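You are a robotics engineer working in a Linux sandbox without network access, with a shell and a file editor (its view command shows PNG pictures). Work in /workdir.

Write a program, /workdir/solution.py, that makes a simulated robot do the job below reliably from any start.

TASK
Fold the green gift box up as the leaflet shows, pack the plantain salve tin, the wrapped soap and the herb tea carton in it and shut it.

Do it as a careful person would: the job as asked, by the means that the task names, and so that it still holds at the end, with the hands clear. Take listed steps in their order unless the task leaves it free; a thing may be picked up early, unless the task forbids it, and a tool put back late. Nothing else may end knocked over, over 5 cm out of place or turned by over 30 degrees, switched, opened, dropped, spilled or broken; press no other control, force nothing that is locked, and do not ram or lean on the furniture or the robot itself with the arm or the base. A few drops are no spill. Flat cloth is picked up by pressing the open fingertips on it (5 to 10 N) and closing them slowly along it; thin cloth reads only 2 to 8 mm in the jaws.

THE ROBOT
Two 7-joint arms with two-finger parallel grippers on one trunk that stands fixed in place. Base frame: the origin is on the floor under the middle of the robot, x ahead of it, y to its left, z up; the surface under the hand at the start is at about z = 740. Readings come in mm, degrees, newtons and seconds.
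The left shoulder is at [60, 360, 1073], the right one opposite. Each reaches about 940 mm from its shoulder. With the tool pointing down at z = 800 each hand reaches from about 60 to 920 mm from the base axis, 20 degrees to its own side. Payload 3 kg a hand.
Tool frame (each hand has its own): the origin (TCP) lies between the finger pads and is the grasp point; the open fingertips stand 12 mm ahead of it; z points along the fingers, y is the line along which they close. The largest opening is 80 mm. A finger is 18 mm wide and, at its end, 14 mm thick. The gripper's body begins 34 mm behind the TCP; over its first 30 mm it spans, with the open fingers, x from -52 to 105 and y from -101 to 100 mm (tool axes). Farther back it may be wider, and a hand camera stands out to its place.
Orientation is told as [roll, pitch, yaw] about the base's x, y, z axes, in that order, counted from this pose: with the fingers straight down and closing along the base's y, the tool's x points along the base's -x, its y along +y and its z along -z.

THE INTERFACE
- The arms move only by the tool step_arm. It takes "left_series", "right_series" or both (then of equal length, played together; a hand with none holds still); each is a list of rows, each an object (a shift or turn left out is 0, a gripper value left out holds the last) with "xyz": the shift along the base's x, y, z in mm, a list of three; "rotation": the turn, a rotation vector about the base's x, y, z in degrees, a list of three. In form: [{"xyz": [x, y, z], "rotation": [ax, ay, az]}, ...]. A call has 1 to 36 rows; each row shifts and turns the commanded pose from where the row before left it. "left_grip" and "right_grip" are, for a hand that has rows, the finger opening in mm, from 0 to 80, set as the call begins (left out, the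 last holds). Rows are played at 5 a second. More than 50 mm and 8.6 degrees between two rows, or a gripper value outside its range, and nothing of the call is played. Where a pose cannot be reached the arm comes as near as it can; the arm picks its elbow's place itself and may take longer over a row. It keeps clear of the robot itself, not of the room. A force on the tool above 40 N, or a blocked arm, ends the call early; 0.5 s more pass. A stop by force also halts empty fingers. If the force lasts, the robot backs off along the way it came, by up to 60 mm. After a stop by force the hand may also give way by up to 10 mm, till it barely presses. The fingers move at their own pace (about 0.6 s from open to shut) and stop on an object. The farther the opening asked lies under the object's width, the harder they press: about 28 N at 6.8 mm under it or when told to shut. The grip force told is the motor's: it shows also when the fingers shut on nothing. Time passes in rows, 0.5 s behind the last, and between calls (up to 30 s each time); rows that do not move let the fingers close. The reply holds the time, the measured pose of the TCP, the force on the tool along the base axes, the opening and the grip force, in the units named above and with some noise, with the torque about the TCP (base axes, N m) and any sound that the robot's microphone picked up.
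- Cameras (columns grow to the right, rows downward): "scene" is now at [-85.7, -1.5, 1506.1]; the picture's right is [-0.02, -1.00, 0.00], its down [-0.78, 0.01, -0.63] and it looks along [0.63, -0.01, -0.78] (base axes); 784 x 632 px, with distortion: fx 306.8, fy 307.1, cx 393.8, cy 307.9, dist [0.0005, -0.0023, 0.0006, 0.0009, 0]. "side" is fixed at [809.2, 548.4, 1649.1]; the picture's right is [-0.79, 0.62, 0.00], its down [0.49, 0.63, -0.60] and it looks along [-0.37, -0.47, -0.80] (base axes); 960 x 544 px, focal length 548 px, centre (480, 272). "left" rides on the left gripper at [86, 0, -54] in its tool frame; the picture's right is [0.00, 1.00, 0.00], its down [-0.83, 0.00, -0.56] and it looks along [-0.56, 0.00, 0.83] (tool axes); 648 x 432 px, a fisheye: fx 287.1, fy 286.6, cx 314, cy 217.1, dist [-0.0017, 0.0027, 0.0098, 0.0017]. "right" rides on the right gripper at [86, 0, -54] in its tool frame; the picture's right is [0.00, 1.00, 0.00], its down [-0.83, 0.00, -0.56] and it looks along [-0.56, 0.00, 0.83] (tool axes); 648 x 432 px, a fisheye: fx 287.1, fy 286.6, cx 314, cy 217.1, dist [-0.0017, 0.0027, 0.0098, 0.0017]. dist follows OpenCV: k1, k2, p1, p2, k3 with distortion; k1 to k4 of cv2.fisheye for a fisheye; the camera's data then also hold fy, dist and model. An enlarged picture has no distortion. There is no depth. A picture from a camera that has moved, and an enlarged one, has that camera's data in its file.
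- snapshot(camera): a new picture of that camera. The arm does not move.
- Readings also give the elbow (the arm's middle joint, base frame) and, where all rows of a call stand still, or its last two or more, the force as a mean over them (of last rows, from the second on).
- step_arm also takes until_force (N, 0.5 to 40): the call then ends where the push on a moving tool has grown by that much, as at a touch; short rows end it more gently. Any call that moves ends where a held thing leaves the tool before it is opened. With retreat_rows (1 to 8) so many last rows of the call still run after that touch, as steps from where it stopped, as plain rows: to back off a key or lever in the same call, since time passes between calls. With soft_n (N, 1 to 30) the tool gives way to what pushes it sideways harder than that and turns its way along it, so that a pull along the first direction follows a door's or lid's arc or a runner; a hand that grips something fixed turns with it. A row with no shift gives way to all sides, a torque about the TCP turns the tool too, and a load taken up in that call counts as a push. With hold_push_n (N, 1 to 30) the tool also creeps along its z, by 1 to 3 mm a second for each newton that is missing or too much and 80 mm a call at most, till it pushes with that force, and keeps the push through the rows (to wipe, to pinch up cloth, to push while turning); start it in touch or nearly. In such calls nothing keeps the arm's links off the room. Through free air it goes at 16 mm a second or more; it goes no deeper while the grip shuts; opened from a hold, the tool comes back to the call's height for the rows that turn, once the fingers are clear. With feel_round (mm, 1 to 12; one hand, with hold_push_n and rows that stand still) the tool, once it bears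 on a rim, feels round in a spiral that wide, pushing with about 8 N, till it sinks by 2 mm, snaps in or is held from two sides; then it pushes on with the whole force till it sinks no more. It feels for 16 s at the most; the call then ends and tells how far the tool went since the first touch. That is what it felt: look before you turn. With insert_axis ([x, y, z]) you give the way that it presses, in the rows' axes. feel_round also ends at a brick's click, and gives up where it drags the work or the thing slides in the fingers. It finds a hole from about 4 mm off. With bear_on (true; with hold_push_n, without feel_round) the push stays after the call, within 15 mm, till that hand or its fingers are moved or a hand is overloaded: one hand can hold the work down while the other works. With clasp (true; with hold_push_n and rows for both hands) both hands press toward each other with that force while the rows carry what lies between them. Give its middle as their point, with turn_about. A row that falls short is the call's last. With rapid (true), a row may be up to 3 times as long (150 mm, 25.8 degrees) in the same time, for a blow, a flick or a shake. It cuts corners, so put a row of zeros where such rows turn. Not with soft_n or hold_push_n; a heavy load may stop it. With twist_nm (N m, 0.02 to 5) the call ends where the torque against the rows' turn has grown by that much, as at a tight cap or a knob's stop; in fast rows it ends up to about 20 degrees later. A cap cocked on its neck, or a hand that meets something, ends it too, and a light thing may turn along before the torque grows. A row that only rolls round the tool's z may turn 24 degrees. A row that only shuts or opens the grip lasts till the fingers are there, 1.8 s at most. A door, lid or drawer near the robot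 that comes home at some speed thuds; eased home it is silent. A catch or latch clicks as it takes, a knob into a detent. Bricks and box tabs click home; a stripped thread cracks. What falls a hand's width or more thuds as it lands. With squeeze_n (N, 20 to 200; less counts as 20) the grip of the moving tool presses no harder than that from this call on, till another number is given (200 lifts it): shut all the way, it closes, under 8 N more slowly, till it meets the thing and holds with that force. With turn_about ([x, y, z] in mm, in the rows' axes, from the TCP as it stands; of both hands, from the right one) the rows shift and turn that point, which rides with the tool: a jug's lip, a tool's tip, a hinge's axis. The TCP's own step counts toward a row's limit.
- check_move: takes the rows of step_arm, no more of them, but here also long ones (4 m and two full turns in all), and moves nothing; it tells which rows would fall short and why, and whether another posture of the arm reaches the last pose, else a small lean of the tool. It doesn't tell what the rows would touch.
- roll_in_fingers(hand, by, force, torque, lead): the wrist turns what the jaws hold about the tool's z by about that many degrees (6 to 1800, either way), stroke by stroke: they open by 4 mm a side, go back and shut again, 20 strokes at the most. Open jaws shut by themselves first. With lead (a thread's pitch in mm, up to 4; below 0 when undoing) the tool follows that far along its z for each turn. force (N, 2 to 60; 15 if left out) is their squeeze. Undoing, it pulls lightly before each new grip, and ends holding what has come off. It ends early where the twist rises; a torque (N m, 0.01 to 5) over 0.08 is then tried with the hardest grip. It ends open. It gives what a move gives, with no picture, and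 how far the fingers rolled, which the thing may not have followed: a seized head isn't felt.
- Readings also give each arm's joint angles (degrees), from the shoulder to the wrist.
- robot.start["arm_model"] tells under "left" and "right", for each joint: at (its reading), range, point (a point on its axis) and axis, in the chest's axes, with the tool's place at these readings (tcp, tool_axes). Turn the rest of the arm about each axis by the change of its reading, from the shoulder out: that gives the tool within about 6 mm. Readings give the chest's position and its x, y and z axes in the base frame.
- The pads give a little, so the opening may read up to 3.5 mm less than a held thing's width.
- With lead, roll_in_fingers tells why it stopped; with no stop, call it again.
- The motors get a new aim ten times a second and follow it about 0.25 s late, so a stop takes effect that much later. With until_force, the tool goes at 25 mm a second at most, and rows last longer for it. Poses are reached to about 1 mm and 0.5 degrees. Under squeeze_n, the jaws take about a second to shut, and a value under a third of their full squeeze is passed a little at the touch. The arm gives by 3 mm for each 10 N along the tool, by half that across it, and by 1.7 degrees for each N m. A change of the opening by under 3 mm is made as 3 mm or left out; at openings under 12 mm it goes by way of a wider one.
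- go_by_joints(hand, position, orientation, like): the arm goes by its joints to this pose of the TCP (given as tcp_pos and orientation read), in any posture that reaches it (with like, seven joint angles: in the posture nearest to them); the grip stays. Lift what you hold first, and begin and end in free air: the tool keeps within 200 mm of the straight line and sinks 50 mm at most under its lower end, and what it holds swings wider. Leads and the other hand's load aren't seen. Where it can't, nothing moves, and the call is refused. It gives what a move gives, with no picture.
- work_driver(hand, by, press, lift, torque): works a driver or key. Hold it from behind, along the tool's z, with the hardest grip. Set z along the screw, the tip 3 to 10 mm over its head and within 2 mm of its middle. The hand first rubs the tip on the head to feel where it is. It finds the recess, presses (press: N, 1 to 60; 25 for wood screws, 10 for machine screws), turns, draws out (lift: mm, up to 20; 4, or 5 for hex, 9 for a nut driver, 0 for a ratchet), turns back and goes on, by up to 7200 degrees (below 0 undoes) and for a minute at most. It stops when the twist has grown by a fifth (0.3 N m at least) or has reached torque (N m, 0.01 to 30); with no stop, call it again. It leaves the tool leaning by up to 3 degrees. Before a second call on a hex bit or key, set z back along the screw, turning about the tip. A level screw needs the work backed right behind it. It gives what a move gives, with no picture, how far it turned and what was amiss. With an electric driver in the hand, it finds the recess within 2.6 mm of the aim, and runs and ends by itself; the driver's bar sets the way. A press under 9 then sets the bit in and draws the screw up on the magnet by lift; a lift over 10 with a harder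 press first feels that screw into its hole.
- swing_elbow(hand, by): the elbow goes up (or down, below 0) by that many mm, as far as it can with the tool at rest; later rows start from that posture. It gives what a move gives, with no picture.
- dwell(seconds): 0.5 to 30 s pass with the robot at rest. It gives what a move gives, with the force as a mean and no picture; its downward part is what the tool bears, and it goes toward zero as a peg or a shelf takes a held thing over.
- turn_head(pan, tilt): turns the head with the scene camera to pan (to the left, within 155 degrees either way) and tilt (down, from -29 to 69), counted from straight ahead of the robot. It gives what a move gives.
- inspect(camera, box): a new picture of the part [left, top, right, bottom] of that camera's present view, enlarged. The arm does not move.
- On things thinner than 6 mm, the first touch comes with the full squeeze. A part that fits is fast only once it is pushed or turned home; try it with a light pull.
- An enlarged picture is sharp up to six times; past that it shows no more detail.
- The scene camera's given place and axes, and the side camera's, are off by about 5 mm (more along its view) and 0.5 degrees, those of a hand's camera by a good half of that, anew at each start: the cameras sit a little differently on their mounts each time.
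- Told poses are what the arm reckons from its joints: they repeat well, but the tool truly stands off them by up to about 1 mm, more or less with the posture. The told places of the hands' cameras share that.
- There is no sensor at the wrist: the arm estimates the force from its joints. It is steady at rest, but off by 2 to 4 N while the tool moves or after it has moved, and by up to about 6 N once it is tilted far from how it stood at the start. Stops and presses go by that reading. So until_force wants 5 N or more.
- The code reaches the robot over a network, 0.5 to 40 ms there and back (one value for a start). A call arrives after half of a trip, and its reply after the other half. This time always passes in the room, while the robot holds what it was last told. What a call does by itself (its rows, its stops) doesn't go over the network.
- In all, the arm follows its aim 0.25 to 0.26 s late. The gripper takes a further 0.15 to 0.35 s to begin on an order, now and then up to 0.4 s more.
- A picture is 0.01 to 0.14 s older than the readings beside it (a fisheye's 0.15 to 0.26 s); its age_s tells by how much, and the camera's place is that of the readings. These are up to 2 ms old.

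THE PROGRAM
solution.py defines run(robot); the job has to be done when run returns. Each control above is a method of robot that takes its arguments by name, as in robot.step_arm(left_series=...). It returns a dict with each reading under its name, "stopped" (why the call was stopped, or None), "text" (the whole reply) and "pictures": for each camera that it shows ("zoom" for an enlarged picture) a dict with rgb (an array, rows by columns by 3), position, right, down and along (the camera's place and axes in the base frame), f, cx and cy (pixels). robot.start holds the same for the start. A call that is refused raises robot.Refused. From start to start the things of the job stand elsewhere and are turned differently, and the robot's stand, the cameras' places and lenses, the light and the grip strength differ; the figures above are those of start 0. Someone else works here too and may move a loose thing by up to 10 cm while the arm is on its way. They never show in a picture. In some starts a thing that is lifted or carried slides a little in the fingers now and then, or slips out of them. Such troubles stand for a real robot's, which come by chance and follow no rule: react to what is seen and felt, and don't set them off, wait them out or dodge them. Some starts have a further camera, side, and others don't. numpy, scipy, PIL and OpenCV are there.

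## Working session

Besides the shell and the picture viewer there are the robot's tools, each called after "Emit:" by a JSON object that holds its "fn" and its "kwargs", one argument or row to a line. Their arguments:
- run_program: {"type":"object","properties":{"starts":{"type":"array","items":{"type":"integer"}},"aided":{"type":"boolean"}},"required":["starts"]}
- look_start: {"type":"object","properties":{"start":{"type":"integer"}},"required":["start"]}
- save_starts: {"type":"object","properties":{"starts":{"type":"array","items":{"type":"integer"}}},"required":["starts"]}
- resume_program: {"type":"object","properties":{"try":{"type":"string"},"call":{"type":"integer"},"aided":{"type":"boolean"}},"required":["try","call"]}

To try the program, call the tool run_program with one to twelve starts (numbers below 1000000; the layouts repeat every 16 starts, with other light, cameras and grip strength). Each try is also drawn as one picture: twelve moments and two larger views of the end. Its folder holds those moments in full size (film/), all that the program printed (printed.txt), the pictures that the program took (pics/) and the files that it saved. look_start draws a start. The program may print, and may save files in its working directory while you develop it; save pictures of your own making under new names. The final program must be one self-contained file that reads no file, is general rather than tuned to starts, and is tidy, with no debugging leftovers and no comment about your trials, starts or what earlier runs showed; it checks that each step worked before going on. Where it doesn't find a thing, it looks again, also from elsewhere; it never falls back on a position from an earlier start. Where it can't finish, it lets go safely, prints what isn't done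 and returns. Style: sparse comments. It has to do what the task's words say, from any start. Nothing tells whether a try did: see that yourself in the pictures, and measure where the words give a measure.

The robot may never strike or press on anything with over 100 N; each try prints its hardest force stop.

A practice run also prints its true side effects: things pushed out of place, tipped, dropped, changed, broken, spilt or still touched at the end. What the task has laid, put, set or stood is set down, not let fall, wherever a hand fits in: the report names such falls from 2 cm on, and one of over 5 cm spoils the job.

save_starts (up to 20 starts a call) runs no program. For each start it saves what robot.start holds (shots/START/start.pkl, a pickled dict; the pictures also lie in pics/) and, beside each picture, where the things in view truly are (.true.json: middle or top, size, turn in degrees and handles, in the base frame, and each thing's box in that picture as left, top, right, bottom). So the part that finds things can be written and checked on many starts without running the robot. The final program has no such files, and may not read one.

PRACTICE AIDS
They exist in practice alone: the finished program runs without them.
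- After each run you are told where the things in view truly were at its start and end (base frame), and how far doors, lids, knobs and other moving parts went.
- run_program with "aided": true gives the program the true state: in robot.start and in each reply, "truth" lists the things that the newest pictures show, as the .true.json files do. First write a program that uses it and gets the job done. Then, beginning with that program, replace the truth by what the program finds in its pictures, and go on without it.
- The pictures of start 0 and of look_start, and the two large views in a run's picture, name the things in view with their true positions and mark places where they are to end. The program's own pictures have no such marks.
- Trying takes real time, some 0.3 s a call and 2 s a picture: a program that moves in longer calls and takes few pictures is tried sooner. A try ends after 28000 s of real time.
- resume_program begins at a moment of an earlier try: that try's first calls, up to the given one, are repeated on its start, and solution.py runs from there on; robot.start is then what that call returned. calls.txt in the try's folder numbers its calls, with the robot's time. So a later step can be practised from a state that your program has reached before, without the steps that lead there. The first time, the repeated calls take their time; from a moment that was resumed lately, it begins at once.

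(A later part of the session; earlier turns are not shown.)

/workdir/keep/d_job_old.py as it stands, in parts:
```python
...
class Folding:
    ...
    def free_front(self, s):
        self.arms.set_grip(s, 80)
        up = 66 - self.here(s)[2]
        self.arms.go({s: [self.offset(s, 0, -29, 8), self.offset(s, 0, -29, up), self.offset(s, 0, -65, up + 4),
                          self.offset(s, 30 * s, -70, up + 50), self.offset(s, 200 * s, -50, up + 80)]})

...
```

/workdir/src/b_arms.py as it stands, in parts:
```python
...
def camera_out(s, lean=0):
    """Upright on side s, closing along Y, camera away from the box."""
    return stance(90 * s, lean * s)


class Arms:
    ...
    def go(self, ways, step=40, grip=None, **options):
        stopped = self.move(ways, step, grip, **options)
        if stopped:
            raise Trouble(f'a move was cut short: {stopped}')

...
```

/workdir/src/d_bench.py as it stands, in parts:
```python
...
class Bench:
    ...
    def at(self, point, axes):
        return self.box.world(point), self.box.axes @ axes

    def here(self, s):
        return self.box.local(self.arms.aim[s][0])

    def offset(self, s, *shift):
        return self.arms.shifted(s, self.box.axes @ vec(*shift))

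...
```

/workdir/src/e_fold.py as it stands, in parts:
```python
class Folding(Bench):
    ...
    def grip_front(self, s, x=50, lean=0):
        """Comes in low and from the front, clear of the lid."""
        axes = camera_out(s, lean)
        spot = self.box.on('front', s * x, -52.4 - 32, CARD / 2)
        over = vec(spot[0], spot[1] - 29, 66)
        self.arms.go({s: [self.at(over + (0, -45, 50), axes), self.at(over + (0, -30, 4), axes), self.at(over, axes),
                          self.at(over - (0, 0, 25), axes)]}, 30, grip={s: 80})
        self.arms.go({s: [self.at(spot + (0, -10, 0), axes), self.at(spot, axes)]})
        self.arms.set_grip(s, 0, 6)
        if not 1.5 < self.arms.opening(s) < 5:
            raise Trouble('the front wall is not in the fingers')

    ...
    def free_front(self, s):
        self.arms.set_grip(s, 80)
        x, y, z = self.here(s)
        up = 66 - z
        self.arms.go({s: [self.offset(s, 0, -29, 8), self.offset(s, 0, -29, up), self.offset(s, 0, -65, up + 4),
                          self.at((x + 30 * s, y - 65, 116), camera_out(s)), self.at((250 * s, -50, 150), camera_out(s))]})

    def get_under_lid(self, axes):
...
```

```bash
cd /workdir && cat src/f_pack.py src/g_job.py src/y_dev.py; cat full.py dev.sh l.sh
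```

```text
class Packing(Bench):
    """Finds, moves and packs the goods."""

    def overviews(self):
        yield self.from_head(self.edge, (-560, min(self.right_end, 600)), (-20, 500))
        for s in HAND:
            for depth in (60, 220):
                self.arms.go({s: [(self.edge.world((self.middle + 330 * s, depth, 240)), self.edge.axes @ stance())] * 3}, grip={s: 80})
                view = self.from_hand(s)
                self.rest(s)
                yield view

    def locate(self, name):
        for view in self.overviews():
            score, spot, yaw = find_good(view, name, self.edge, np.arange(-650, self.right_end, 3.0), np.arange(0, 520, 3.0))
            self.found(view, name, score, spot, yaw)
            if score > 0.45:
                return spot, yaw
        raise Trouble(f'the {name} is not to be seen')

    def close_up(self, s, name, spot, base=0):
        near = np.arange(-130, 130, 2.0)
        view = self.from_hand(s)
        score, spot, yaw = find_good(view, name, Box(*spot[:2], self.edge.yaw), near, near, base)
        self.found(view, name, score, spot, yaw)
        if score < 0.45:
            raise Trouble(f'the {name} is not where it was')
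        return spot, yaw

    def pick(self, name):
        """Lifts a thing with the hand on its side, and tells which that is."""
        spot, yaw = self.locate(name)
        s, width = 1 if self.edge.local(spot)[0] > self.middle else -1, GOODS[name][1]

        def over(z):
            axes = self.edge.axes @ stance(0 if name == 'tin' else wrap(yaw - self.edge.yaw - 20 * s, 180) + 20 * s)
            return spot + (0, 0, z) + axes[:, 0] * (0 if name == 'tin' else 4), axes
        self.arms.go({s: [over(200)]}, grip={s: min(80, width + 28)}, squeeze_n=200)
        for _ in range(3):
            self.arms.go({s: [over(70)] * 3})
            before, (spot, yaw) = spot, self.close_up(s, name, spot)
            if np.linalg.norm(spot - before) < 15:
                break
        self.arms.go({s: [over(60), over(28)]})
        self.arms.go({s: [over(9)]}, 5, until_force=10)
        self.arms.set_grip(s, 0, 7, squeeze_n=20)
        self.check_held(s, name)
        self.arms.go({s: [over(33)]}, 12, carrying=True)
        return s

    def check_held(self, s, name):
        self.note('held ' + name, s)
        if abs(self.arms.opening(s) - GOODS[name][1]) > 7:
            raise Trouble(f'the {name} is not in the fingers')

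    def aside(self, spot, margin):
        """Whether a thing at this spot of the table is clear of the blank's way and of the folding hands."""
        x, y = spot[0] - self.middle, spot[1]
        way = np.linspace(self.edge.local(self.box.world(MIDDLE)), vec(self.middle, JUT, 0) + MIDDLE, 10)
        return (np.linalg.norm((way - spot)[:, :2], axis=1).min() > 275 + margin and abs(x) > 310 + margin
                and 115 + margin < y < (185 if x > 0 else 350) - margin)

    def in_the_way(self):
        spots = {name: self.edge.local(self.locate(name)[0]) for name in GOODS}
        return [name for name in GOODS if not self.aside(spots[name], 0)], spots

    def set_aside(self, name, spots):
        side = np.sign(spots[name][0] - self.middle)
        free = [p for p in grid(self.middle + side * np.arange(325, 560, 10), np.arange(130, 340, 10), 0).reshape(-1, 3)
                if p[0] < self.right_end - 40 and self.aside(p, 12)
                and all(np.linalg.norm(p - spots[other]) > 110 for other in GOODS if other != name)]
        if not free:
            raise Trouble(f'there is no room to set the {name} aside')
        goal, axes = self.edge.world(min(free, key=lambda p: np.linalg.norm(p - spots[name]))), self.edge.axes @ stance()
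        s = self.pick(name)
        self.arms.go({s: [(goal + (0, 0, 33), axes), (goal + (0, 0, 16), axes)]}, 25, carrying=True)
        self.arms.move({s: [(goal + (0, 0, 9.5), axes)]}, 4, until_force=8)
        self.arms.set_grip(s, GOODS[name][1] + 20, squeeze_n=200)
        self.rest(s)

    def pack(self, name):
        """The two blocks go to the ends of the box and are pushed out to make room for the tin between them."""
        side = {'soap': -1, 'carton': 1, 'tin': 0}[name]
        x, width, axes = 30.5 * side, GOODS[name][1], stance()
        s = self.pick(name)
        way = [(250 * s, max(-8, self.here(s)[1]), 33), (250 * s, -8, 33), (190 * s, -8, 36), (135 * s, -8, 82), (x, -8, 82), (x, -5, 35)]
        self.arms.go({s: [self.at(p, axes) for p in way]}, 30, carrying=True)
        self.arms.move({s: [self.at((x, -5, 16 if side else 24), axes)]}, 5, until_force=10)
        self.arms.set_grip(s, width + 7, squeeze_n=200)
        if side:
            behind = x - side * (width / 2 + 20)
            self.arms.go({s: [self.at((x, -5, 32), axes)]}, 10)
            self.arms.go({s: [self.at((behind, -5, 32), axes)] * 4}, grip={s: 0})
            self.arms.go({s: [self.at((behind, -5, 16.5), axes), self.at((side * 17, -5, 16.5), axes), self.at((side * 12, -5, 17), axes)]}, 6)
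        self.arms.go({s: [self.at((self.here(s)[0], -8, 45), axes)]})
        self.arms.go({s: [self.at((0, -8, 90), axes)] * 4}, grip={s: 80})
        spot = self.box.local(self.close_up(s, name, self.box.world((0, 0, 0)), CARD)[0])
        self.arms.go({s: [self.at((250 * s, -30, 120), axes)]})
        if abs(spot[0]) > 82 - width / 2 or abs(spot[1]) > 25:
            raise Trouble(f'the {name} does not lie in the box')


class Job(Folding, Packing):
    """Takes the steps in the leaflet's order, checks each and repeats it if need be."""

    def attempt(self, step, *args):
        try:
            step(*args)
        except (Trouble, self.robot.Refused) as trouble:
            print(f'{step.__name__}: {trouble}')
            self.let_go()
            return False
        self.rest()
        return True

    def crease(self, wanted, slack, stroke, *args):
        """Repeats a stroke until its creases stay at the wanted angles, less the slack."""
        self.loose += [name for name in wanted if name not in self.loose and name[0] not in ('top', 'inner')]
        for _ in range(4):
            if self.box.folds['back'] > 75:
                self.attempt(self.straighten) or self.look()
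            self.attempt(stroke, *args)
            self.look(wanted, {name: (a + self.box.folds[name]) / 2 for name, a in wanted.items()})
            if all(self.box.folds[name] > a - slack for name, a in wanted.items()):
                return
        raise Trouble(f'{stroke.__name__} does not leave the card folded')

    def blank_in_place(self):
        x, y, _ = self.edge.local(self.box.world((0, 0, 0)))
        return abs(x - self.middle) < 15 and abs(y - JUT) < 4 and abs(wrap(self.box.yaw - self.edge.yaw)) < 2.5

    def lay_out(self):
        for _ in range(16):
            self.look()
            names, spots = self.in_the_way()
            if names:
                self.attempt(self.set_aside, names[0], spots)
            elif self.blank_in_place():
                return
            else:
                self.attempt(self.slide_blank)
        raise Trouble('the blank does not get to the edge of the table')

    def front_wall(self):
        if self.box.folds['front'] < 35:
            self.lay_out()
        self.fold_front()

    def fold(self):
        if not any(self.attempt(self.survey) for _ in range(3)):
            raise Trouble('the workplace cannot be made out')
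        self.loose = [('front ear', s) for s in HAND]
        self.crease({'front': 86}, 6, self.front_wall)
        self.loose += ['lid', *(('back ear', s) for s in HAND)]
        self.crease({'back': 89}, 6, self.fold_back)
        for s in (1, -1):
            self.crease({('front ear', s): 81, ('back ear', s): 81}, 12, self.fold_ears, s)
        for s in (1, -1):
            self.side(s)
        self.settle('front', 'back')

    def side(self, s):
        outer, top, inner = ((name, s) for name in ('outer', 'top', 'inner'))
        self.crease({outer: 49}, 12, self.raise_side, s)
        self.crease({outer: 90, top: 90, inner: 90}, 6, self.roll_side, s)
        self.settle(outer, top, inner, ('front ear', s), ('back ear', s))

    def settle(self, *names):
        self.box = self.box.but(dict.fromkeys(names, 90))
        self.loose = [name for name in self.loose if name not in names]

    def fill(self):
        for name in GOODS:
            for _ in range(4):
                packed = self.attempt(self.pack, name)
                self.look()
                if packed:
                    break
            else:
                raise Trouble(f'the {name} does not get into the box')

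    def shut(self):
        self.crease({('wing', 1): 89}, 8, self.fold_wing, 1)
        self.crease({'tuck': 50}, 14, self.start_tuck)
        self.crease({('wing', -1): 89}, 8, self.fold_wing, -1)
        self.crease({'lid': 90, 'tuck': 90}, 5, self.shut_lid)

import builtins
def print(*a):
    with open('log.txt','a') as f: builtins.print(*a,file=f)


np.set_printoptions(precision=1, suppress=True, linewidth=200)
NAMES = {'front wall': 'front', 'back wall': 'back', 'lid': 'lid', 'tuck flap': 'tuck'}
for _s, _h in HAND.items():
    NAMES.update({f'{_h} front ear': ('front ear', _s), f'{_h} back ear': ('back ear', _s), f'{_h} lid wing': ('wing', _s),
                  f'{_h} outer wall': ('outer', _s), f'{_h} wall top': ('top', _s), f'{_h} inner wall': ('inner', _s)})


def short(n):
    return n if isinstance(n, str) else {'front ear': 'fe', 'back ear': 'be'}.get(n[0], n[0]) + 'LR'[n[1] > 0]


FULL={'soap':'wrapped soap','tin':'plantain salve tin','carton':'herb tea carton'}
import pickle
class Dev(Job):
    def __init__(self, robot):
        Job.__init__(self, robot)
        self.cams = {}; self.last = {}; self.cam = 'scene'; self.n = 0; self.peeking = False
        import traceback
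        class Spy:
            def __getattr__(_, k): return getattr(robot, k)
            def step_arm(_, **k):
                r = robot.step_arm(**k)
                extra = [l[:90] for l in r['text'].split('\n') if l and not l.startswith(('left_', 'right_', 'left joints', 'right joints', 'time_s', 'chest', 'head', 'stops so'))]
                if extra: print(f"[{r['time_s']:.1f}] !", [f'{f.name}:{f.lineno}' for f in traceback.extract_stack() if f.name not in ('step_arm', 'move', 'go', 'traced', 'play')][-2:], *extra)
                return r
        self.arms.robot = Spy()

    def zoom(self, camera, box):
        r = self.robot.inspect(camera=camera, box=[int(v) for v in box])
        v = View(r['pictures']['zoom'], self.errors[camera]); v.truth = {x['name']: x for x in r.get('truth') or []}; v.n = self.n; v.camera = camera; self.n += 1
        return v

    def found(self, view, name, score, spot, yaw):
        t = view.truth.get(FULL[name])
        if view.camera != 'scene' or score < .55 or t and np.linalg.norm(spot[:2] - t['centre'][:2]) > 5:
            print(f'  #{view.n} {view.camera} {name} {score:.2f} {spot[:2]}', *((spot[:2] - t['centre'][:2], round(wrap(yaw + 90 - t['yaw'], 180)) * (name != 'tin'), t['tilt']) if t else ()))

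    def seen(self, view, box, loose, guesses):
        true = {NAMES[n[15:]]: x['now'] for n, x in view.truth.items() if 'now' in x}
        g = view.truth.get('green gift box'); t = self.arms.reply['time_s']
        print(f'[{t:.1f}] #{view.n} Box({box.x:.1f},{box.y:.1f},{box.yaw:.1f}) sh{Edges(box, view, 2.5).share:.2f}', vec(box.x - g['centre'][0], box.y - g['centre'][1], wrap(box.yaw - g['yaw'])) if g else '',
              *(f'{short(n)}={box.folds[n]:.0f}' + (f'/{true[n]:.0f}' if n in true else '') for n in PANELS if n in loose or abs(true.get(n, box.folds[n]) - box.folds[n]) > 4))
        pickle.dump(dict(prior=(self.box.x, self.box.y, self.box.yaw, self.box.folds), box=(box.x, box.y, box.yaw, box.folds), loose=loose, guesses=guesses, errors=self.errors, truth=view.truth, n=view.n,
                         edge=self.edge and (self.edge.x, self.edge.y, self.edge.yaw), right_end=self.right_end, middle=self.middle, t=t), open(f'look{view.n:03}.pkl', 'wb'))

    def trace(self):
        import traceback
        move = self.arms.move
        def traced(*a, **k):
            r = move(*a, **k)
            f = [f for f in traceback.extract_stack() if f.name not in ('traced', 'move', 'go', 'set_grip', 'bear', 'lift_off')][-1]
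            self.peeking = True
            self.note(f'{f.name}:{f.lineno} ' + ' '.join(f'{HAND[s][0]}{self.box.local(self.arms.pose(s)[0]).round().astype(int)}F{(self.arms.force(s) @ self.box.axes).round().astype(int)}'.replace('  ', ' ').replace('  ', ' ') for s in HAND), None, (0, 0, 50), 240)
            self.peeking = False
            return r
        self.arms.move = traced

    def restore(self, d):
        self.errors = {k: vec(v) for k, v in d['errors'].items()}; self.box = Box(*d['box']); self.edge = Box(*d['edge']); self.right_end = d['right_end']; self.middle = d['middle']; self.loose = list(d['loose']); self.turn_head(0)

    def peek(self, P, size, cam):
        if cam not in self.cams or cam in ('left', 'right'):
            self.cams[cam] = self.robot.snapshot(camera=cam)['pictures'][cam]
        p = self.cams[cam]
        d = vec(P) - p['position']; z = d @ p['along']
        u, v = p['cx'] + p['f'] * (d @ p['right']) / z, p['cy'] + p['f'] * (d @ p['down']) / z
        H, W = p['rgb'].shape[:2]; h = size * p['f'] / z * .75; w = h * W / H
        r = self.robot.inspect(camera=cam, box=[int(max(0, u - w)), int(max(0, v - h)), int(min(W, u + w)), int(min(H, v + h))])
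        self.n += 1
        return r.get('truth') or []

    def note(self, what, s=None, at=None, size=130, cam=None):
        t = f"[{self.arms.reply['time_s']:.0f}] {what}:"
        if s:
            t += f" {HAND[s][0]} p{self.box.local(self.arms.pose(s)[0])} e{(self.arms.pose(s)[0] - self.arms.aim[s][0]) @ self.box.axes} F{self.arms.force(s) @ self.box.axes} g{self.arms.opening(s)}"
            if what == 'fail': t += f" q{vec(self.arms.reply[HAND[s] + '_joint angles']).round().astype(int)}"
        if at is not None and self.peeking:
            self.truth = self.peek(self.box.world(at), size, cam or self.cam)
            self.angles = {NAMES[x['name'][15:]]: x['now'] for x in self.truth if 'now' in x}
            t += ' ' + ' '.join(f'{short(n)}={a:.0f}' for n, a in self.angles.items() if abs(a - self.last.get(n, 0)) > 1.2); self.last.update({n: a for n, a in self.angles.items() if abs(a - self.last.get(n, 0)) > 1.2})
            for x in self.truth:
                if x['name'] == 'green gift box':
                    t += f" box{self.box.local(x['centre'])} yaw{wrap(x['yaw'] - self.box.yaw):.1f} tilt{x['tilt']}"
        print(t)

    def rod(self, what, s, cam=None):
        self.note(what, s, (80 * s, 0, 30), 60, cam or HAND[s])
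        if not self.peeking: return
        f = {n: self.angles.get((n, s), np.nan) for n in ('outer', 'top', 'inner')}
        print('      ', *f.values(), 'rod', self.box.but({(n, s): a for n, a in f.items()}).on(('inner', s), 212.8 * s, 0, 1.5)[::2].round(2), 'ff', self.arms.reply[HAND[s] + '_finger_force'])


def tray(*a):
    return Box(*a).but({n: 90 for n in PANELS if n not in ('floor', 'lid', 'tuck') and n[0] != 'wing'})


def run(robot):
    j = Dev(robot)
    try:
        main(j, j.arms)
    except (Trouble, robot.Refused) as e:
        import traceback
        for p in (print, builtins.print): p(e, [f'{f.name}:{f.lineno}' for f in traceback.extract_tb(e.__traceback__)][2:])
        for s in HAND: j.note('fail', s)

def main(j,A):
    j.peeking=True
    j.fold(); j.fill(); j.shut()
#!/bin/bash
cd /workdir; cat src/[a-x]_*.py src/y_dev.py state.py ${1:-exp.py} > solution.py; python3 -m py_compile solution.py
#!/bin/bash
# l.sh RUN [grep]
for d in /workdir/runs/$1*; do echo == $(basename $d); cat $d/log.txt | sed 's/  */ /g; s/\[ /[/g; s/array//g' | grep -E "${2:-.}" | cut -c1-${3:-210}; done
# notes
Box frame: X long side (right +), Y toward lid, origin base centre, truth yaw -90 = lid away from robot. card ~3 thick, hinge z~741.4
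hinges: front/back Y=+-52.4 (57 high); ears X=+-90 (46 long); outer X=+-93.2; top 150.2; inner 157.1 (56 long + tabs)
lid hinge Y=109.5; wings X=+-82; tuck hinge Y=211 (50 long). inside 142x78 at Y+4
tin d53x18, soap 70x44x18 (purple), carton 76x42x19 (yellow). leaflet 420 wide behind the blank
leaflet order: front+back walls, ears, outer walls, roll inner walls (tabs click), wings+tuck, lid
gripper = Franka hand; camera cube at tool x +75..105; black box at x -30..-52, z -45..-88
dev: lib.py + exp.py -> ./mk.sh lib.py exp.py -> solution.py ; mont.py out cols w files
```

```bash
cd /workdir && cat src/c_sight.py; cat dry.py; cat st.py
```

```text
GOODS = {'soap': (70, 44, 18), 'carton': (76, 42, 19), 'tin': (53, 53, 18)}
TINTS = {'soap': vec(-0.03, 0.67), 'carton': vec(-0.03, -0.7), 'tin': vec(-0.19, 0.22)}  # log R/G, log B/G, less the wood's
WOOD = vec(0.34, -0.4)
GREEN = 0.07


class View:
    """An undistorted picture and its camera."""

    def __init__(self, picture, error):
        self.f, self.centre = picture['f'], vec(picture['cx'], picture['cy']) - 0.5
        self.told = vec(picture['position']), np.array([picture[axis] for axis in ('right', 'down', 'along')], float)
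        self.correct(error)
        logs = np.log(cv2.GaussianBlur(np.float32(picture['rgb']), (0, 0), 0.7) + 4)
        self.light, self.tint = np.logaddexp(logs[..., 0], 3), logs[..., ::2] - logs[..., 1:2]
        wood = (self.tint[..., 0] > 0.2) & (abs(self.tint[..., 1] + 0.47) < 0.22) & (picture['rgb'][..., 0] < 245)
        if wood.sum() > 500:  # the table top, the lightest wood in sight, tells the colour cast
            wood &= self.light >= np.percentile(self.light[wood], 60)
            self.tint -= np.median(self.tint[wood], axis=0) - WOOD
        self.green = -self.tint.max(axis=2) - GREEN

    def correct(self, error):
        """error: the camera's shift and turn on its mount."""
        eye, axes = self.told
        self.eye, self.axes = eye + error[:3] @ axes, Rotation.from_rotvec(error[3:], degrees=True).as_matrix() @ axes

    def project(self, points):
        rays = (points - self.eye) @ self.axes.T
        return self.centre + self.f * rays[..., :2] / np.maximum(rays[..., 2:], 1)

    def pixel_size(self, points):
        return (points - self.eye) @ self.axes[2] / self.f


def sample(image, pixels):
    return cv2.remap(image, np.float32(np.clip(pixels, -9, 9999)), None, cv2.INTER_LINEAR, borderValue=(np.nan,) * 4)


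def grid(xs, ys, z):
    return np.stack(np.broadcast_arrays(xs[None], ys[:, None], z), axis=-1).astype(float)


def fill(image, polygon, value=1):
    cv2.fillPoly(image, [np.int32(np.round(np.asarray(polygon) * 16))], value, shift=4)
    return image


class Outline:
    """Points along the edges of all panels, and which of them a camera can see."""

    def __init__(self):
        self.map = np.full((1200, 1200), -1, np.int16)
        rows = []
        for k, (*_, corners) in enumerate(PANELS.values()):
            corners = np.array(corners, float)
            fill(self.map, 2 * corners + 600, k)
            turning = np.sign(cv2.contourArea(np.float32(corners), True))
            for a, b in zip(corners, np.roll(corners, -1, axis=0)):
                n = int(np.linalg.norm(b - a) / 4)
                rows += [(k, *(a + (b - a) * (i + 0.5) / n), *unit(b - a) * turning) for i in range(n)]
        rows = np.array(rows)
        self.panel, self.flat = rows[:, 0].astype(int), rows[:, 1:3]
        self.along = np.c_[rows[:, 3:], np.zeros(len(rows))]
        self.outward = np.cross(self.along, (0, 0, 1))
        self.cut = self.panel_at(self.flat + 1.2 * self.outward[:, :2]) < 0

    def panel_at(self, flat):
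        column, row = np.int32(np.clip(2 * flat + 600.5, 0, 1199)).T
        return self.map[row, column].T

    def hits(self, turns, shifts, eye, points):
        """How far in front of each point its line of sight meets each panel; NaN where it misses."""
        start, ends = (eye - shifts)[:, None] @ turns, (points - shifts[:, None]) @ turns
        part = (CARD / 2 - start[..., 2]) / (ends - start + 1e-9)[..., 2]
        inside = self.panel_at((start + part[..., None] * (ends - start))[..., :2]) == np.arange(len(turns))[:, None]
        return np.where(inside, (1 - part) * np.linalg.norm(points - eye, axis=1), np.nan)

    def seen(self, box, view):
        """Where a green face should end in the picture: panels, points of the flat blank, and the way out in pixels."""
        turns, shifts = box.placed()
        flat = np.c_[self.flat, box.faces(view.eye)[self.panel]]
        points = box.carry(self.panel, flat)
        along, outward = (np.einsum('nij,nj->ni', turns[self.panel], v) for v in (self.along, self.outward))
        sight = unit(points - view.eye)
        aside = unit(np.cross(sight, along))
        breadth = (aside * outward).sum(axis=1)
        aside *= np.sign(breadth)[:, None]
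        hidden = (self.hits(turns, shifts, view.eye, points - aside) > 3).any(axis=0)
        beside = self.hits(turns, shifts, view.eye, points + 3.5 * aside)
        cut_shows = self.cut & ((outward * sight).sum(axis=1) < -0.4) & ~(beside > 3).any(axis=0)
        shown = ~hidden & (abs(breadth) > 0.08) & (np.isnan(beside).all(axis=0) | cut_shows)
        pixels = view.project(points)
        normals = unit(view.project(points + along) - pixels) @ ((0, 1), (-1, 0))
        normals *= np.sign((normals * (view.project(points + aside) - pixels)).sum(axis=1))[:, None]
        shown &= (pixels > 3).all(axis=1) & (pixels < vec(view.green.shape[::-1]) - 4).all(axis=1)
        return self.panel[shown], flat[shown], normals[shown]


OUTLINE = Outline()


class Edges:
    """Pairs the edges that a box should show with the nearest ones in a picture."""

    def __init__(self, box, view, reach):
        panel, flat, normals = OUTLINE.seen(box, view)
        if len(panel) < 20:
            raise Trouble('the box is out of sight')
        points = box.carry(panel, flat)
        size, pixels = view.pixel_size(points), view.project(points)
        steps = np.arange(-reach - 1, reach + 0.1, 0.5)
        green = sample(view.green, pixels[:, None] + (steps / size[:, None])[..., None] * normals[:, None])
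        before, after = green[:, 2:-1], green[:, 3:]
        ends = (green[:, :-3] > 0) & (before > 0) & (after <= 0)
        offsets = np.where(ends, steps[2:-1] + 0.5 * before / np.where(ends, before - after, 1), np.inf)
        offset = offsets[np.arange(len(panel)), abs(offsets).argmin(axis=1)]
        found = np.isfinite(offset)
        self.view, self.share = view, found.mean()
        self.panel, self.flat, self.normals, self.size = panel[found], flat[found], normals[found], size[found]
        self.pixels = pixels[found] + (offset[found] / self.size + 0.5)[:, None] * self.normals

    def gaps(self, box):
        return ((self.view.project(box.carry(self.panel, self.flat)) - self.pixels) * self.normals).sum(axis=1) * self.size


def silhouette(box, view, shrink):
    image = np.zeros((view.green.shape[0] // shrink, view.green.shape[1] // shrink), np.uint8)
    for (*_, corners), turn, shift, z in zip(PANELS.values(), *box.placed(), box.faces(view.eye)):
        fill(image, (view.project(np.array(corners) @ turn.T[:2] + z * turn[:, 2] + shift) + 0.5) / shrink - 0.5)
    return image


def green_mask(view, shrink):
    rows, columns = (n // shrink for n in view.green.shape)
    return np.float32((view.green[:rows * shrink, :columns * shrink] > 0).reshape(rows, shrink, columns, shrink).mean(axis=(1, 3)))


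def fit_silhouette(view, guesses, loose):
    """From each guess, moves the box and its loose folds one at a time until it covers the green best."""
    worth = 0.4 - green_mask(view, 3)

    def descend(guess):
        start = values = guess.values(loose)

        def cost(v):
            return (worth * silhouette(guess.with_values(v, loose), view, 3)).sum() + abs(v - start)[3:].sum()
        best = cost(values)
        for step in (8, 8, 4, 4, 2, 2, 1):
            for axis in np.eye(len(values)):
                for change in (step * axis, -step * axis):
                    while (trial := cost(values + change)) < best:
                        best, values = trial, values + change
        return best, guess.with_values(values, loose)
    return min(map(descend, guesses), key=lambda result: result[0])[1]


def fit_edges(view, box, loose, reaches=(12, 8, 5, 3)):
    start = box.values(loose)
    for reach in reaches:
        edges = Edges(box, view, reach)
        fit = least_squares(lambda v: np.r_[edges.gaps(box.with_values(v, loose)), 0.1 * (v - start)], box.values(loose),
                            loss='soft_l1', f_scale=reach / 6, max_nfev=12)
        box = box.with_values(fit.x, loose)
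    return box


def search_box(view, box):
    """Finds a box of this shape anywhere in the picture."""
    worth, found = green_mask(view, 4) - 0.5, []
    rows, columns = worth.shape
    padded = np.pad(worth, ((rows // 2,) * 2, (columns // 2,) * 2), constant_values=-0.5)
    for yaw in range(0, 360, 6):
        trial = Box(box.x, box.y, yaw, box.folds)
        for _ in range(2):
            _, score, _, corner = cv2.minMaxLoc(cv2.matchTemplate(padded, np.float32(silhouette(trial, view, 4)), cv2.TM_CCORR))
            middle = trial.world(MIDDLE)
            pixel = view.project(middle) + 4 * (vec(corner) - (columns // 2, rows // 2))
            ray = vec((pixel - view.centre) / view.f, 1) @ view.axes
            dx, dy, _ = view.eye + ray * (TABLE_Z - view.eye[2]) / ray[2] - middle
            trial = Box(trial.x + dx, trial.y + dy, yaw, box.folds)
        found.append((score, trial))
    return max(found, key=lambda result: result[0])[1]


def fit_cameras(shots, blank):
    """Finds how each camera sits on its mount from (camera, view) pairs that all show the flat blank."""
    cameras = sorted({camera for camera, _ in shots})
    spread = np.concatenate([vec(5, 5, 8, 0.5, 0.5, 0.5) * (1 if camera == 'scene' else 0.55) for camera in cameras])
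    edges = [Edges(fit_edges(view, fit_silhouette(view, [blank], []), []), view, 5) for _, view in shots]

    def misfit(v):
        errors = dict(zip(cameras, v[3:].reshape(-1, 6)))
        for camera, view in shots:
            view.correct(errors[camera])
        gaps = np.concatenate([e.gaps(Box(*v[:3])) for e in edges])
        return np.r_[gaps / (1 + gaps ** 2) ** 0.25, 3 * v[3:] / spread]
    values = np.r_[blank.values([]), 0 * spread]
    for _ in range(2):
        values = least_squares(misfit, values, max_nfev=15).x
        misfit(values)
        edges = [Edges(Box(*values[:3]), view, 2.5) for _, view in shots]
    if min(e.share for e in edges) < 0.6:
        raise Trouble('the cameras disagree about the blank')
    return Box(*values[:3]), dict(zip(cameras, values[3:].reshape(-1, 6)))


def darkening(views, frame, lengths, depths):
    """For lines along the frame's X, how much darker it is in front of them than behind."""
    drops = []
    for view in views:
        pixels = view.project(frame.world(grid(lengths, depths, 0)))
        light = np.where(sample(view.green, pixels) > 0, np.nan, sample(view.light, pixels))
        kernel = np.float32(np.r_[-np.ones(6), 0, np.ones(6)] / 6)[:, None]
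        drops.append(np.tanh(cv2.filter2D(light, -1, kernel)))
    drops = np.hstack(drops)
    return np.nansum(drops, axis=1) / (np.isfinite(drops).sum(axis=1) + 20)


def find_front_edge(views):
    """A frame on the table's front edge, straight ahead of the robot, with Y into the table."""
    depths = np.arange(200, 640, 1.5)
    scores = {yaw: darkening(views, Box(0, 0, yaw), np.arange(-350, 300, 5.0), depths) for yaw in np.arange(-108, -72, 0.5)}
    yaw = max(scores, key=lambda yaw: scores[yaw].max())
    if scores[yaw].max() < 0.15:
        raise Trouble("the table's edge is not to be seen")
    return Box(depths[scores[yaw].argmax()] / -sin(yaw), 0, yaw)


def find_right_end(view, edge):
    depths = np.arange(-750, -200, 3.0)
    scores = darkening([view], Box(edge.x, edge.y, edge.yaw + 90), np.arange(20, 280, 4.0), depths)
    return -depths[scores.argmax()] if scores.max() > 0.12 else 750


def find_good(view, name, frame, xs, ys, base=0):
    """The best match on this grid of the frame: its score (1 at best), its place and the yaw of its short side."""
    length, width, height = GOODS[name]
    tint, own = view.tint - WOOD, TINTS[name]
    other = (view.green > 0) | {'tin': tint @ (1, 1) > 0.35, 'soap': tint @ (1, 1) < 0.2, 'carton': False}[name]
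    like = np.float32(np.where(other, 0, np.clip(tint @ own / (own @ own), 0, 1)))
    if name == 'tin':
        shape, z, lean = np.array([(25.5 * cos(a), 25.5 * sin(a), 0) for a in range(0, 360, 12)]), base + height, 0
    else:
        shape, z, lean = np.array([(a * width / 2, b * length / 2, 0) for a in (-1, 1) for b in (-1, 1)]), base + height / 2, height / 2

    def match(xs, ys, yaws):
        step, spots = xs[1] - xs[0], grid(xs, ys, z)
        image = np.nan_to_num(sample(like, view.project(frame.world(spots))), nan=0.5)
        sight = spots.mean(axis=(0, 1)) - frame.local(view.eye)
        half, results = int(70 / step), []
        for yaw in yaws[:1] if name == 'tin' else yaws:
            corners = np.vstack([shape @ rot('z', yaw).T + t * lean * sight / sight[2] for t in (-1, 1)])[:, :2]
            inside = fill(np.zeros((2 * half + 1,) * 2, np.uint8), cv2.convexHull(np.float32(corners))[:, 0] / step + half)
            around = (cv2.distanceTransform(1 - inside, cv2.DIST_L2, 5) < 9 / step) & (inside == 0)
            _, score, _, (i, j) = cv2.minMaxLoc(cv2.filter2D(image, -1, inside / inside.sum() - around / around.sum()))
            results.append((score, xs[i], ys[j], yaw))
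        return max(results)
    _, x, y, yaw = match(xs, ys, np.arange(0, 180, 15))
    near = np.arange(-70, 70, 0.7)
    score, x, y, yaw = match(x + near, y + near, np.arange(yaw - 30, yaw + 30, 1.5))
    return score, frame.world((x, y, base)), frame.yaw + yaw
"""dry run of solution.py on offline IK"""
import sys,pickle,runpy,traceback,numpy as np
from scipy.spatial.transform import Rotation as Ro
from kin import ARM
D=np.diag([-1.,1,-1])
class Fake:
    Refused=RuntimeError
    def __init__(s,n=15,ik=True):
        s.start=pickle.load(open(f'/workdir/shots/{n}/start.pkl','rb')); s.r=dict(s.start); s.ik=ik; s.seen=set(); s.t=0
        s.q={h:np.array(s.r[h+'_joint angles']) for h in ARM}
        s.P={h:[np.array(s.r[h+'_tcp_pos']),Ro.from_euler('xyz',s.r[h+'_orientation'],degrees=True).as_matrix()@D] for h in ARM}
    def out(s):
        for h,(p,R) in s.P.items():
            s.r[h+'_tcp_pos']=p; s.r[h+'_orientation']=Ro.from_matrix(R@D).as_euler('xyz',degrees=True); s.r[h+'_joint angles']=s.q[h]
        s.r.update(text='',stopped=None,time_s=s.t); return dict(s.r)
    def step_arm(s,**k):
        for h in ARM:
            if h+'_grip' in k: s.r[h+'_grip_width']=max(3,k[h+'_grip'])
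            for row in k.get(h+'_series',[]):
                assert np.linalg.norm(row['xyz'])<=50 and np.linalg.norm(row['rotation'])<=8.6,row
                s.P[h]=[s.P[h][0]+row['xyz'],Ro.from_rotvec(row['rotation'],degrees=True).as_matrix()@s.P[h][1]]
                s.touch(h,row['xyz'])
                if s.ik:
                    q0=s.q[h]; s.q[h],e=ARM[h].ik(*s.P[h],q0,it=25)
                    w=tuple(f'{f.name}:{f.lineno}' for f in traceback.extract_stack() if 'solution' in f.filename and f.name not in('move','go','play'))
                    if (e>1 or abs(s.q[h]-q0).max()>35) and (h,w) not in s.seen: s.seen.add((h,w)); print('IK',h,w[-3:],round(e),'jump',round(abs(s.q[h]-q0).max()),s.P[h][0].round(),s.q[h].round())
        s.t+=.5+.2*max(len(k.get(h+'_series',[])) for h in ARM); return s.out()
    job=None; touching={}
    def touch(s,h,d):
        j=s.job
        if j is None or j.box.folds['back']<45: return
        O=m['OUTLINE']; names=list(m['PANELS']); k=O.cut&np.isin(O.panel,[names.index(n) for n in names if n in('lid','tuck') or n[0]=='wing'])
        W=j.box.carry(O.panel[k],np.c_[O.flat[k],0*O.flat[k,0]]); p,R=s.P[h]; T=(W-p)@R
        B={'body':((-22,22),(-101,101),(-100,-34)),'cam':((76,113),(-21,21),(-85,-47)),'black':((-52,-29),(-21,21),(-82,-40))}
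        hit={n:np.all([(T[:,i]>b[i][0])&(T[:,i]<b[i][1]) for i in range(3)],0) for n,b in B.items()}
        hit['link']=(np.hypot(T[:,0],T[:,1])<56)&(T[:,2]<-98)&(T[:,2]>-300)
        hit={n:v for n,v in hit.items() if v.any()}
        if hit and not s.touching.get(h):
            w=[f'{f.name}:{f.lineno}' for f in traceback.extract_stack() if 'solution' in f.filename and f.name not in('move','go','play')]
            print('edge hit',h,w[-2:],{n:j.box.local(W[v]).mean(0).round().tolist() for n,v in hit.items()},'tip',j.box.local(p+12*R[:,2]).round(),'d',(d@j.box.axes).round())
        s.touching[h]=bool(hit)
    def go_by_joints(s,hand,position,orientation,like):
        s.P[hand]=[np.array(position),Ro.from_euler('xyz',orientation,degrees=True).as_matrix()@D]
        s.q[hand],e=ARM[hand].ik(*s.P[hand],like,it=200); s.t+=3
        if e>1: print('swing fails',hand,position,s.q[hand])
        return s.out()
    def dwell(s,seconds): s.t+=seconds; return s.out()
if __name__=='__main__':
    m=runpy.run_path('solution.py'); m['Dev'].note.__globals__['print']=print; Dv=m['Dev']; Box=m['Box']
    Dv.note=Dv.rod=lambda *a,**k:None
    def look(j,*g):
        j.box=j.box.but(g[0] if g else {})
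        if j.box.folds['back']>45 and j.box.folds['lid']<9: j.box=j.box.but({'lid':9})
    Dv.look=look; Dv.survey=Dv.lay_out=lambda j:None; m['Arms'].bear=lambda *a:None
    U=m['Arms'].uncramped; seen=set()
    def un(s,p,a):
        r=U(s,p,a); w=tuple(f'{f.name}:{f.lineno}' for f in traceback.extract_stack() if 'solution' in f.filename and f.name not in('move','go','between','plan'))
        if r[0][0]-p[0]>(1 if p[2]<840 else 35) and (x,w) not in seen: seen.add((x,w)); print('shift',w[-2:],p.round(),round(r[0][0]-p[0]))
        return r
    m['Arms'].uncramped=staticmethod(un)
    for x,yaw,mid in eval(sys.argv[1]):
        print('==',x,yaw,mid); f=Fake(); j=f.job=Dv(f); j.edge=Box(x,0,yaw); j.middle=mid; j.box=Box(*j.edge.world((mid,72,0))[:2],yaw+60)
        j.rest(); j.slide_blank(); j.box=Box(j.box.x,j.box.y,yaw); j.rest(); j.fold(); j.shut()
"""st.py RUN_startN t  -> prints call number and writes state.py for the look at time t"""
import sys,glob,pickle,numpy as np
np.set_printoptions(legacy='1.25')
d=min((pickle.load(open(f,'rb')) for f in sorted(glob.glob(f'/workdir/runs/{sys.argv[1]}/look*.pkl'))[::-1]),key=lambda d:abs(d['t']-float(sys.argv[2])))
S={k:d[k] for k in('box','edge','right_end','middle','loose')}; S['errors']={k:list(v) for k,v in d['errors'].items()}
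open('/workdir/state.py','w').write(f'\nSTATE={S!r}\n')
print([l for l in open(f'/workdir/runs/{sys.argv[1]}/calls.txt') if l[0].isdigit() and abs(float(l.split()[1])-d['t'])<.15])
```

View /workdir/start0/pics/000_scene.png

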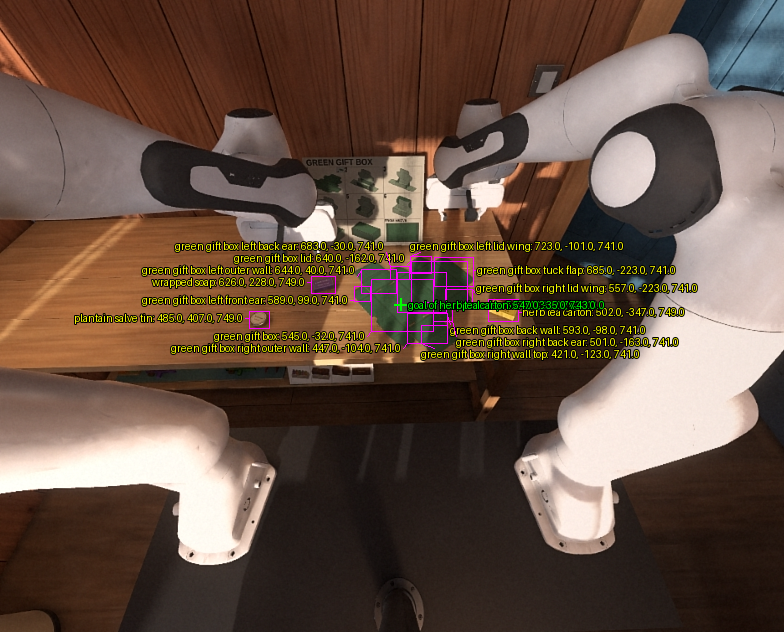

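```bash
cd /workdir && python3 - <<'E'
import re
p='src/e_fold.py'; t=open(p).read()
t=t.replace("""        self.arms.go({s: [self.at(over + (0, -45, 50), axes), self.at(over + (0, -30, 4), axes), self.at(over, axes),
                          self.at(over - (0, 0, 25), axes)]}, 30, grip={s: 80})
""","""        self.arms.go({s: [self.at((135 * s, -95, 105), camera_out(s)), *(self.at(over + p, axes) for p in ((15 * s, -30, 6), 0, (0, 0, -25)))]},
                     30, grip={s: 80})
""")
t=t.replace("""        self.arms.go({s: [self.offset(s, 0, -29, 8), self.offset(s, 0, -29, up), self.offset(s, 0, -65, up + 4),
                          self.at((x + 30 * s, y - 65, 116), camera_out(s)), self.at((250 * s, -50, 150), camera_out(s))]})
""","""        self.arms.go({s: [self.offset(s, 0, -29, 8), self.offset(s, 0, -29, up), self.offset(s, 15 * s, -59, up + 6),
                          self.at((135 * s, -95, 105), camera_out(s)), self.at((250 * s, -50, 150), camera_out(s))]})
""").replace("""        x, y, z = self.here(s)
        up = 66 - z
""","""        up = 66 - self.here(s)[2]
""")
open(p,'w').write(t)
E
./dev.sh full.py && python3 dry.py "(335,-87.5,-49),(500,-90,0)" 2>&1 | cut -c1-230
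```

```text
== 335 -87.5 -49
shift ('fold_back:781', 'stand_by:602') [354. 300. 890.] 66
IK left ('get_under_lid:760', 'grip_front:725', 'step_arm:1189') 10 jump 3 [323. 202. 864.] [ 27. -14.   6. 172.   4.  21. -59.]
shift ('fold_ears:811', 'stand_by:602') [354. 300. 890.] 66
edge hit left ['press:595', 'step_arm:1189'] {'link': [-33.0, 34.0, 209.0]} tip [-34.  -4.  14.] d [ -0.  28. -12.]
shift ('fold_ears:828', 'stand_by:602') [354. 300. 890.] 66
edge hit right ['press:595', 'step_arm:1189'] {'link': [33.0, 34.0, 209.0]} tip [34. -4. 14.] d [ -0.  28. -12.]
shift ('raise_side:837', 'stand_by:602') [354. 300. 890.] 66
IK left ('raise_side:839', 'grip_front:725', 'step_arm:1189') 10 jump 3 [323. 202. 864.] [ 27. -14.   6. 172.   4.  21. -59.]
shift ('raise_side:855', 'free_front:754') [344. 300. 890.] 76
IK left ('raise_side:855', 'free_front:754', 'step_arm:1189') 15 jump 8 [304. 183. 857.] [ 14. -14.  29. 172.  20.  20. -65.]
shift ('roll_side:867', 'stand_by:602') [354. 300. 890.] 66
IK left ('hold_front:747', 'grip_front:725', 'step_arm:1189') 10 jump 3 [323. 202. 864.] [ 27. -14.   6. 172.   4.  21. -59.]
edge hit right ['roll_side:873', 'step_arm:1189'] {'black': [98.0, 43.0, 147.0]} tip [113.  -9.  94.] d [-4.  0. -2.]
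edge hit right ['roll_side:881', 'step_arm:1189'] {'link': [74.0, 36.0, 193.0]} tip [ 90. -16.  18.] d [0. 4. 0.]
shift ('roll_side:891', 'free_front:754') [344. 300. 890.] 76
IK left ('roll_side:891', 'free_front:754', 'step_arm:1189') 7 jump 43 [297. 154. 840.] [ 39.  -6.   7. 172.  27.  10. -68.]
edge hit left ['roll_side:873', 'step_arm:1189'] {'black': [-98.0, 43.0, 147.0]} tip [-113.   -9.   94.] d [ 4. -0. -2.]
edge hit left ['roll_side:881', 'step_arm:1189'] {'link': [-74.0, 36.0, 193.0]} tip [-90. -16.  18.] d [-0.  4.  0.]
shift ('attempt:1083', 'roll_side:890') [354. 300. 890.] 66
shift ('fold_wing:907', 'stand_by:602') [354. 300. 890.] 66
IK left ('hold_front:747', 'grip_front:725', 'step_arm:1189') 10 jump 3 [323. 202. 864.] [ 27. -14.   6. 172.   4.  21. -59.]
edge hit right ['fold_wing:910', 'step_arm:1189'] {'body': [130.0, 43.0, 125.0]} tip [ 85.  43. 106.] d [-6.  0.  1.]
shift ('fold_wing:917', 'free_front:754') [344. 300. 890.] 76
IK left ('fold_wing:917', 'free_front:754', 'step_arm:1189') 18 jump 9 [304. 183. 857.] [ 19. -14.  21. 172.  15.  20. -61.]
shift ('start_tuck:924', 'stand_by:602') [354. 300. 890.] 66
IK left ('hold_front:747', 'grip_front:725', 'step_arm:1189') 10 jump 3 [323. 202. 864.] [ 27. -14.   6. 172.   4.  21. -59.]
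shift ('start_tuck:933', 'free_front:754') [344. 300. 890.] 76
IK left ('start_tuck:933', 'free_front:754', 'step_arm:1189') 1 jump 29 [299. 157. 844.] [ 45.  -7.   3. 172.  49.  10. -87.]
edge hit right ['grip_front:725', 'step_arm:1189'] {'body': [64.0, -4.0, 185.0]} tip [  80. -103.   88.] d [-28.  -4.  -8.]
edge hit right ['grip_front:727', 'step_arm:1189'] {'link': [8.0, -6.0, 186.0]} tip [ 10. -52.  34.] d [ 0. 10.  0.]
edge hit left ['fold_wing:910', 'step_arm:1189'] {'body': [-130.0, 43.0, 125.0]} tip [-85.  43. 106.] d [6. 0. 1.]
edge hit right ['free_front:754', 'step_arm:1189'] {'body': [49.0, -5.0, 186.0]} tip [  62. -106.   83.] d [37.  5. 11.]
edge hit right ['shut_lid:957', 'step_arm:1189'] {'body': [0.0, -6.0, 186.0]} tip [  0.  12. 138.] d [-0. -2. -4.]
== 500 -90 0
edge hit left ['press:595', 'step_arm:1189'] {'link': [-33.0, 34.0, 209.0]} tip [-34.  -4.  14.] d [  0.  28. -12.]
edge hit right ['press:595', 'step_arm:1189'] {'link': [33.0, 34.0, 209.0]} tip [34. -4. 14.] d [  0.  28. -12.]
edge hit right ['roll_side:873', 'step_arm:1189'] {'black': [98.0, 43.0, 147.0]} tip [113.  -9.  94.] d [-4.  0. -2.]
edge hit right ['roll_side:881', 'step_arm:1189'] {'link': [74.0, 36.0, 193.0]} tip [ 90. -16.  18.] d [0. 4. 0.]
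edge hit left ['roll_side:873', 'step_arm:1189'] {'black': [-98.0, 43.0, 147.0]} tip [-113.   -9.   94.] d [ 4. -0. -2.]
edge hit left ['roll_side:881', 'step_arm:1189'] {'link': [-74.0, 36.0, 193.0]} tip [-90. -16.  18.] d [0. 4. 0.]
edge hit right ['fold_wing:910', 'step_arm:1189'] {'body': [130.0, 43.0, 125.0]} tip [ 84.  43. 106.] d [-6.  0.  1.]
edge hit right ['grip_front:725', 'step_arm:1189'] {'body': [64.0, -4.0, 185.0]} tip [  80. -103.   88.] d [-28.  -4.  -8.]
edge hit right ['grip_front:727', 'step_arm:1189'] {'link': [8.0, -6.0, 186.0]} tip [ 10. -52.  34.] d [-0. 10.  0.]
edge hit left ['fold_wing:910', 'step_arm:1189'] {'body': [-130.0, 43.0, 125.0]} tip [-84.  43. 106.] d [6. 0. 1.]
edge hit right ['free_front:754', 'step_arm:1189'] {'body': [49.0, -5.0, 186.0]} tip [  62. -106.   83.] d [37.  5. 11.]
edge hit right ['shut_lid:957', 'step_arm:1189'] {'body': [0.0, -6.0, 186.0]} tip [  0.  12. 138.] d [-0. -2. -4.]
```

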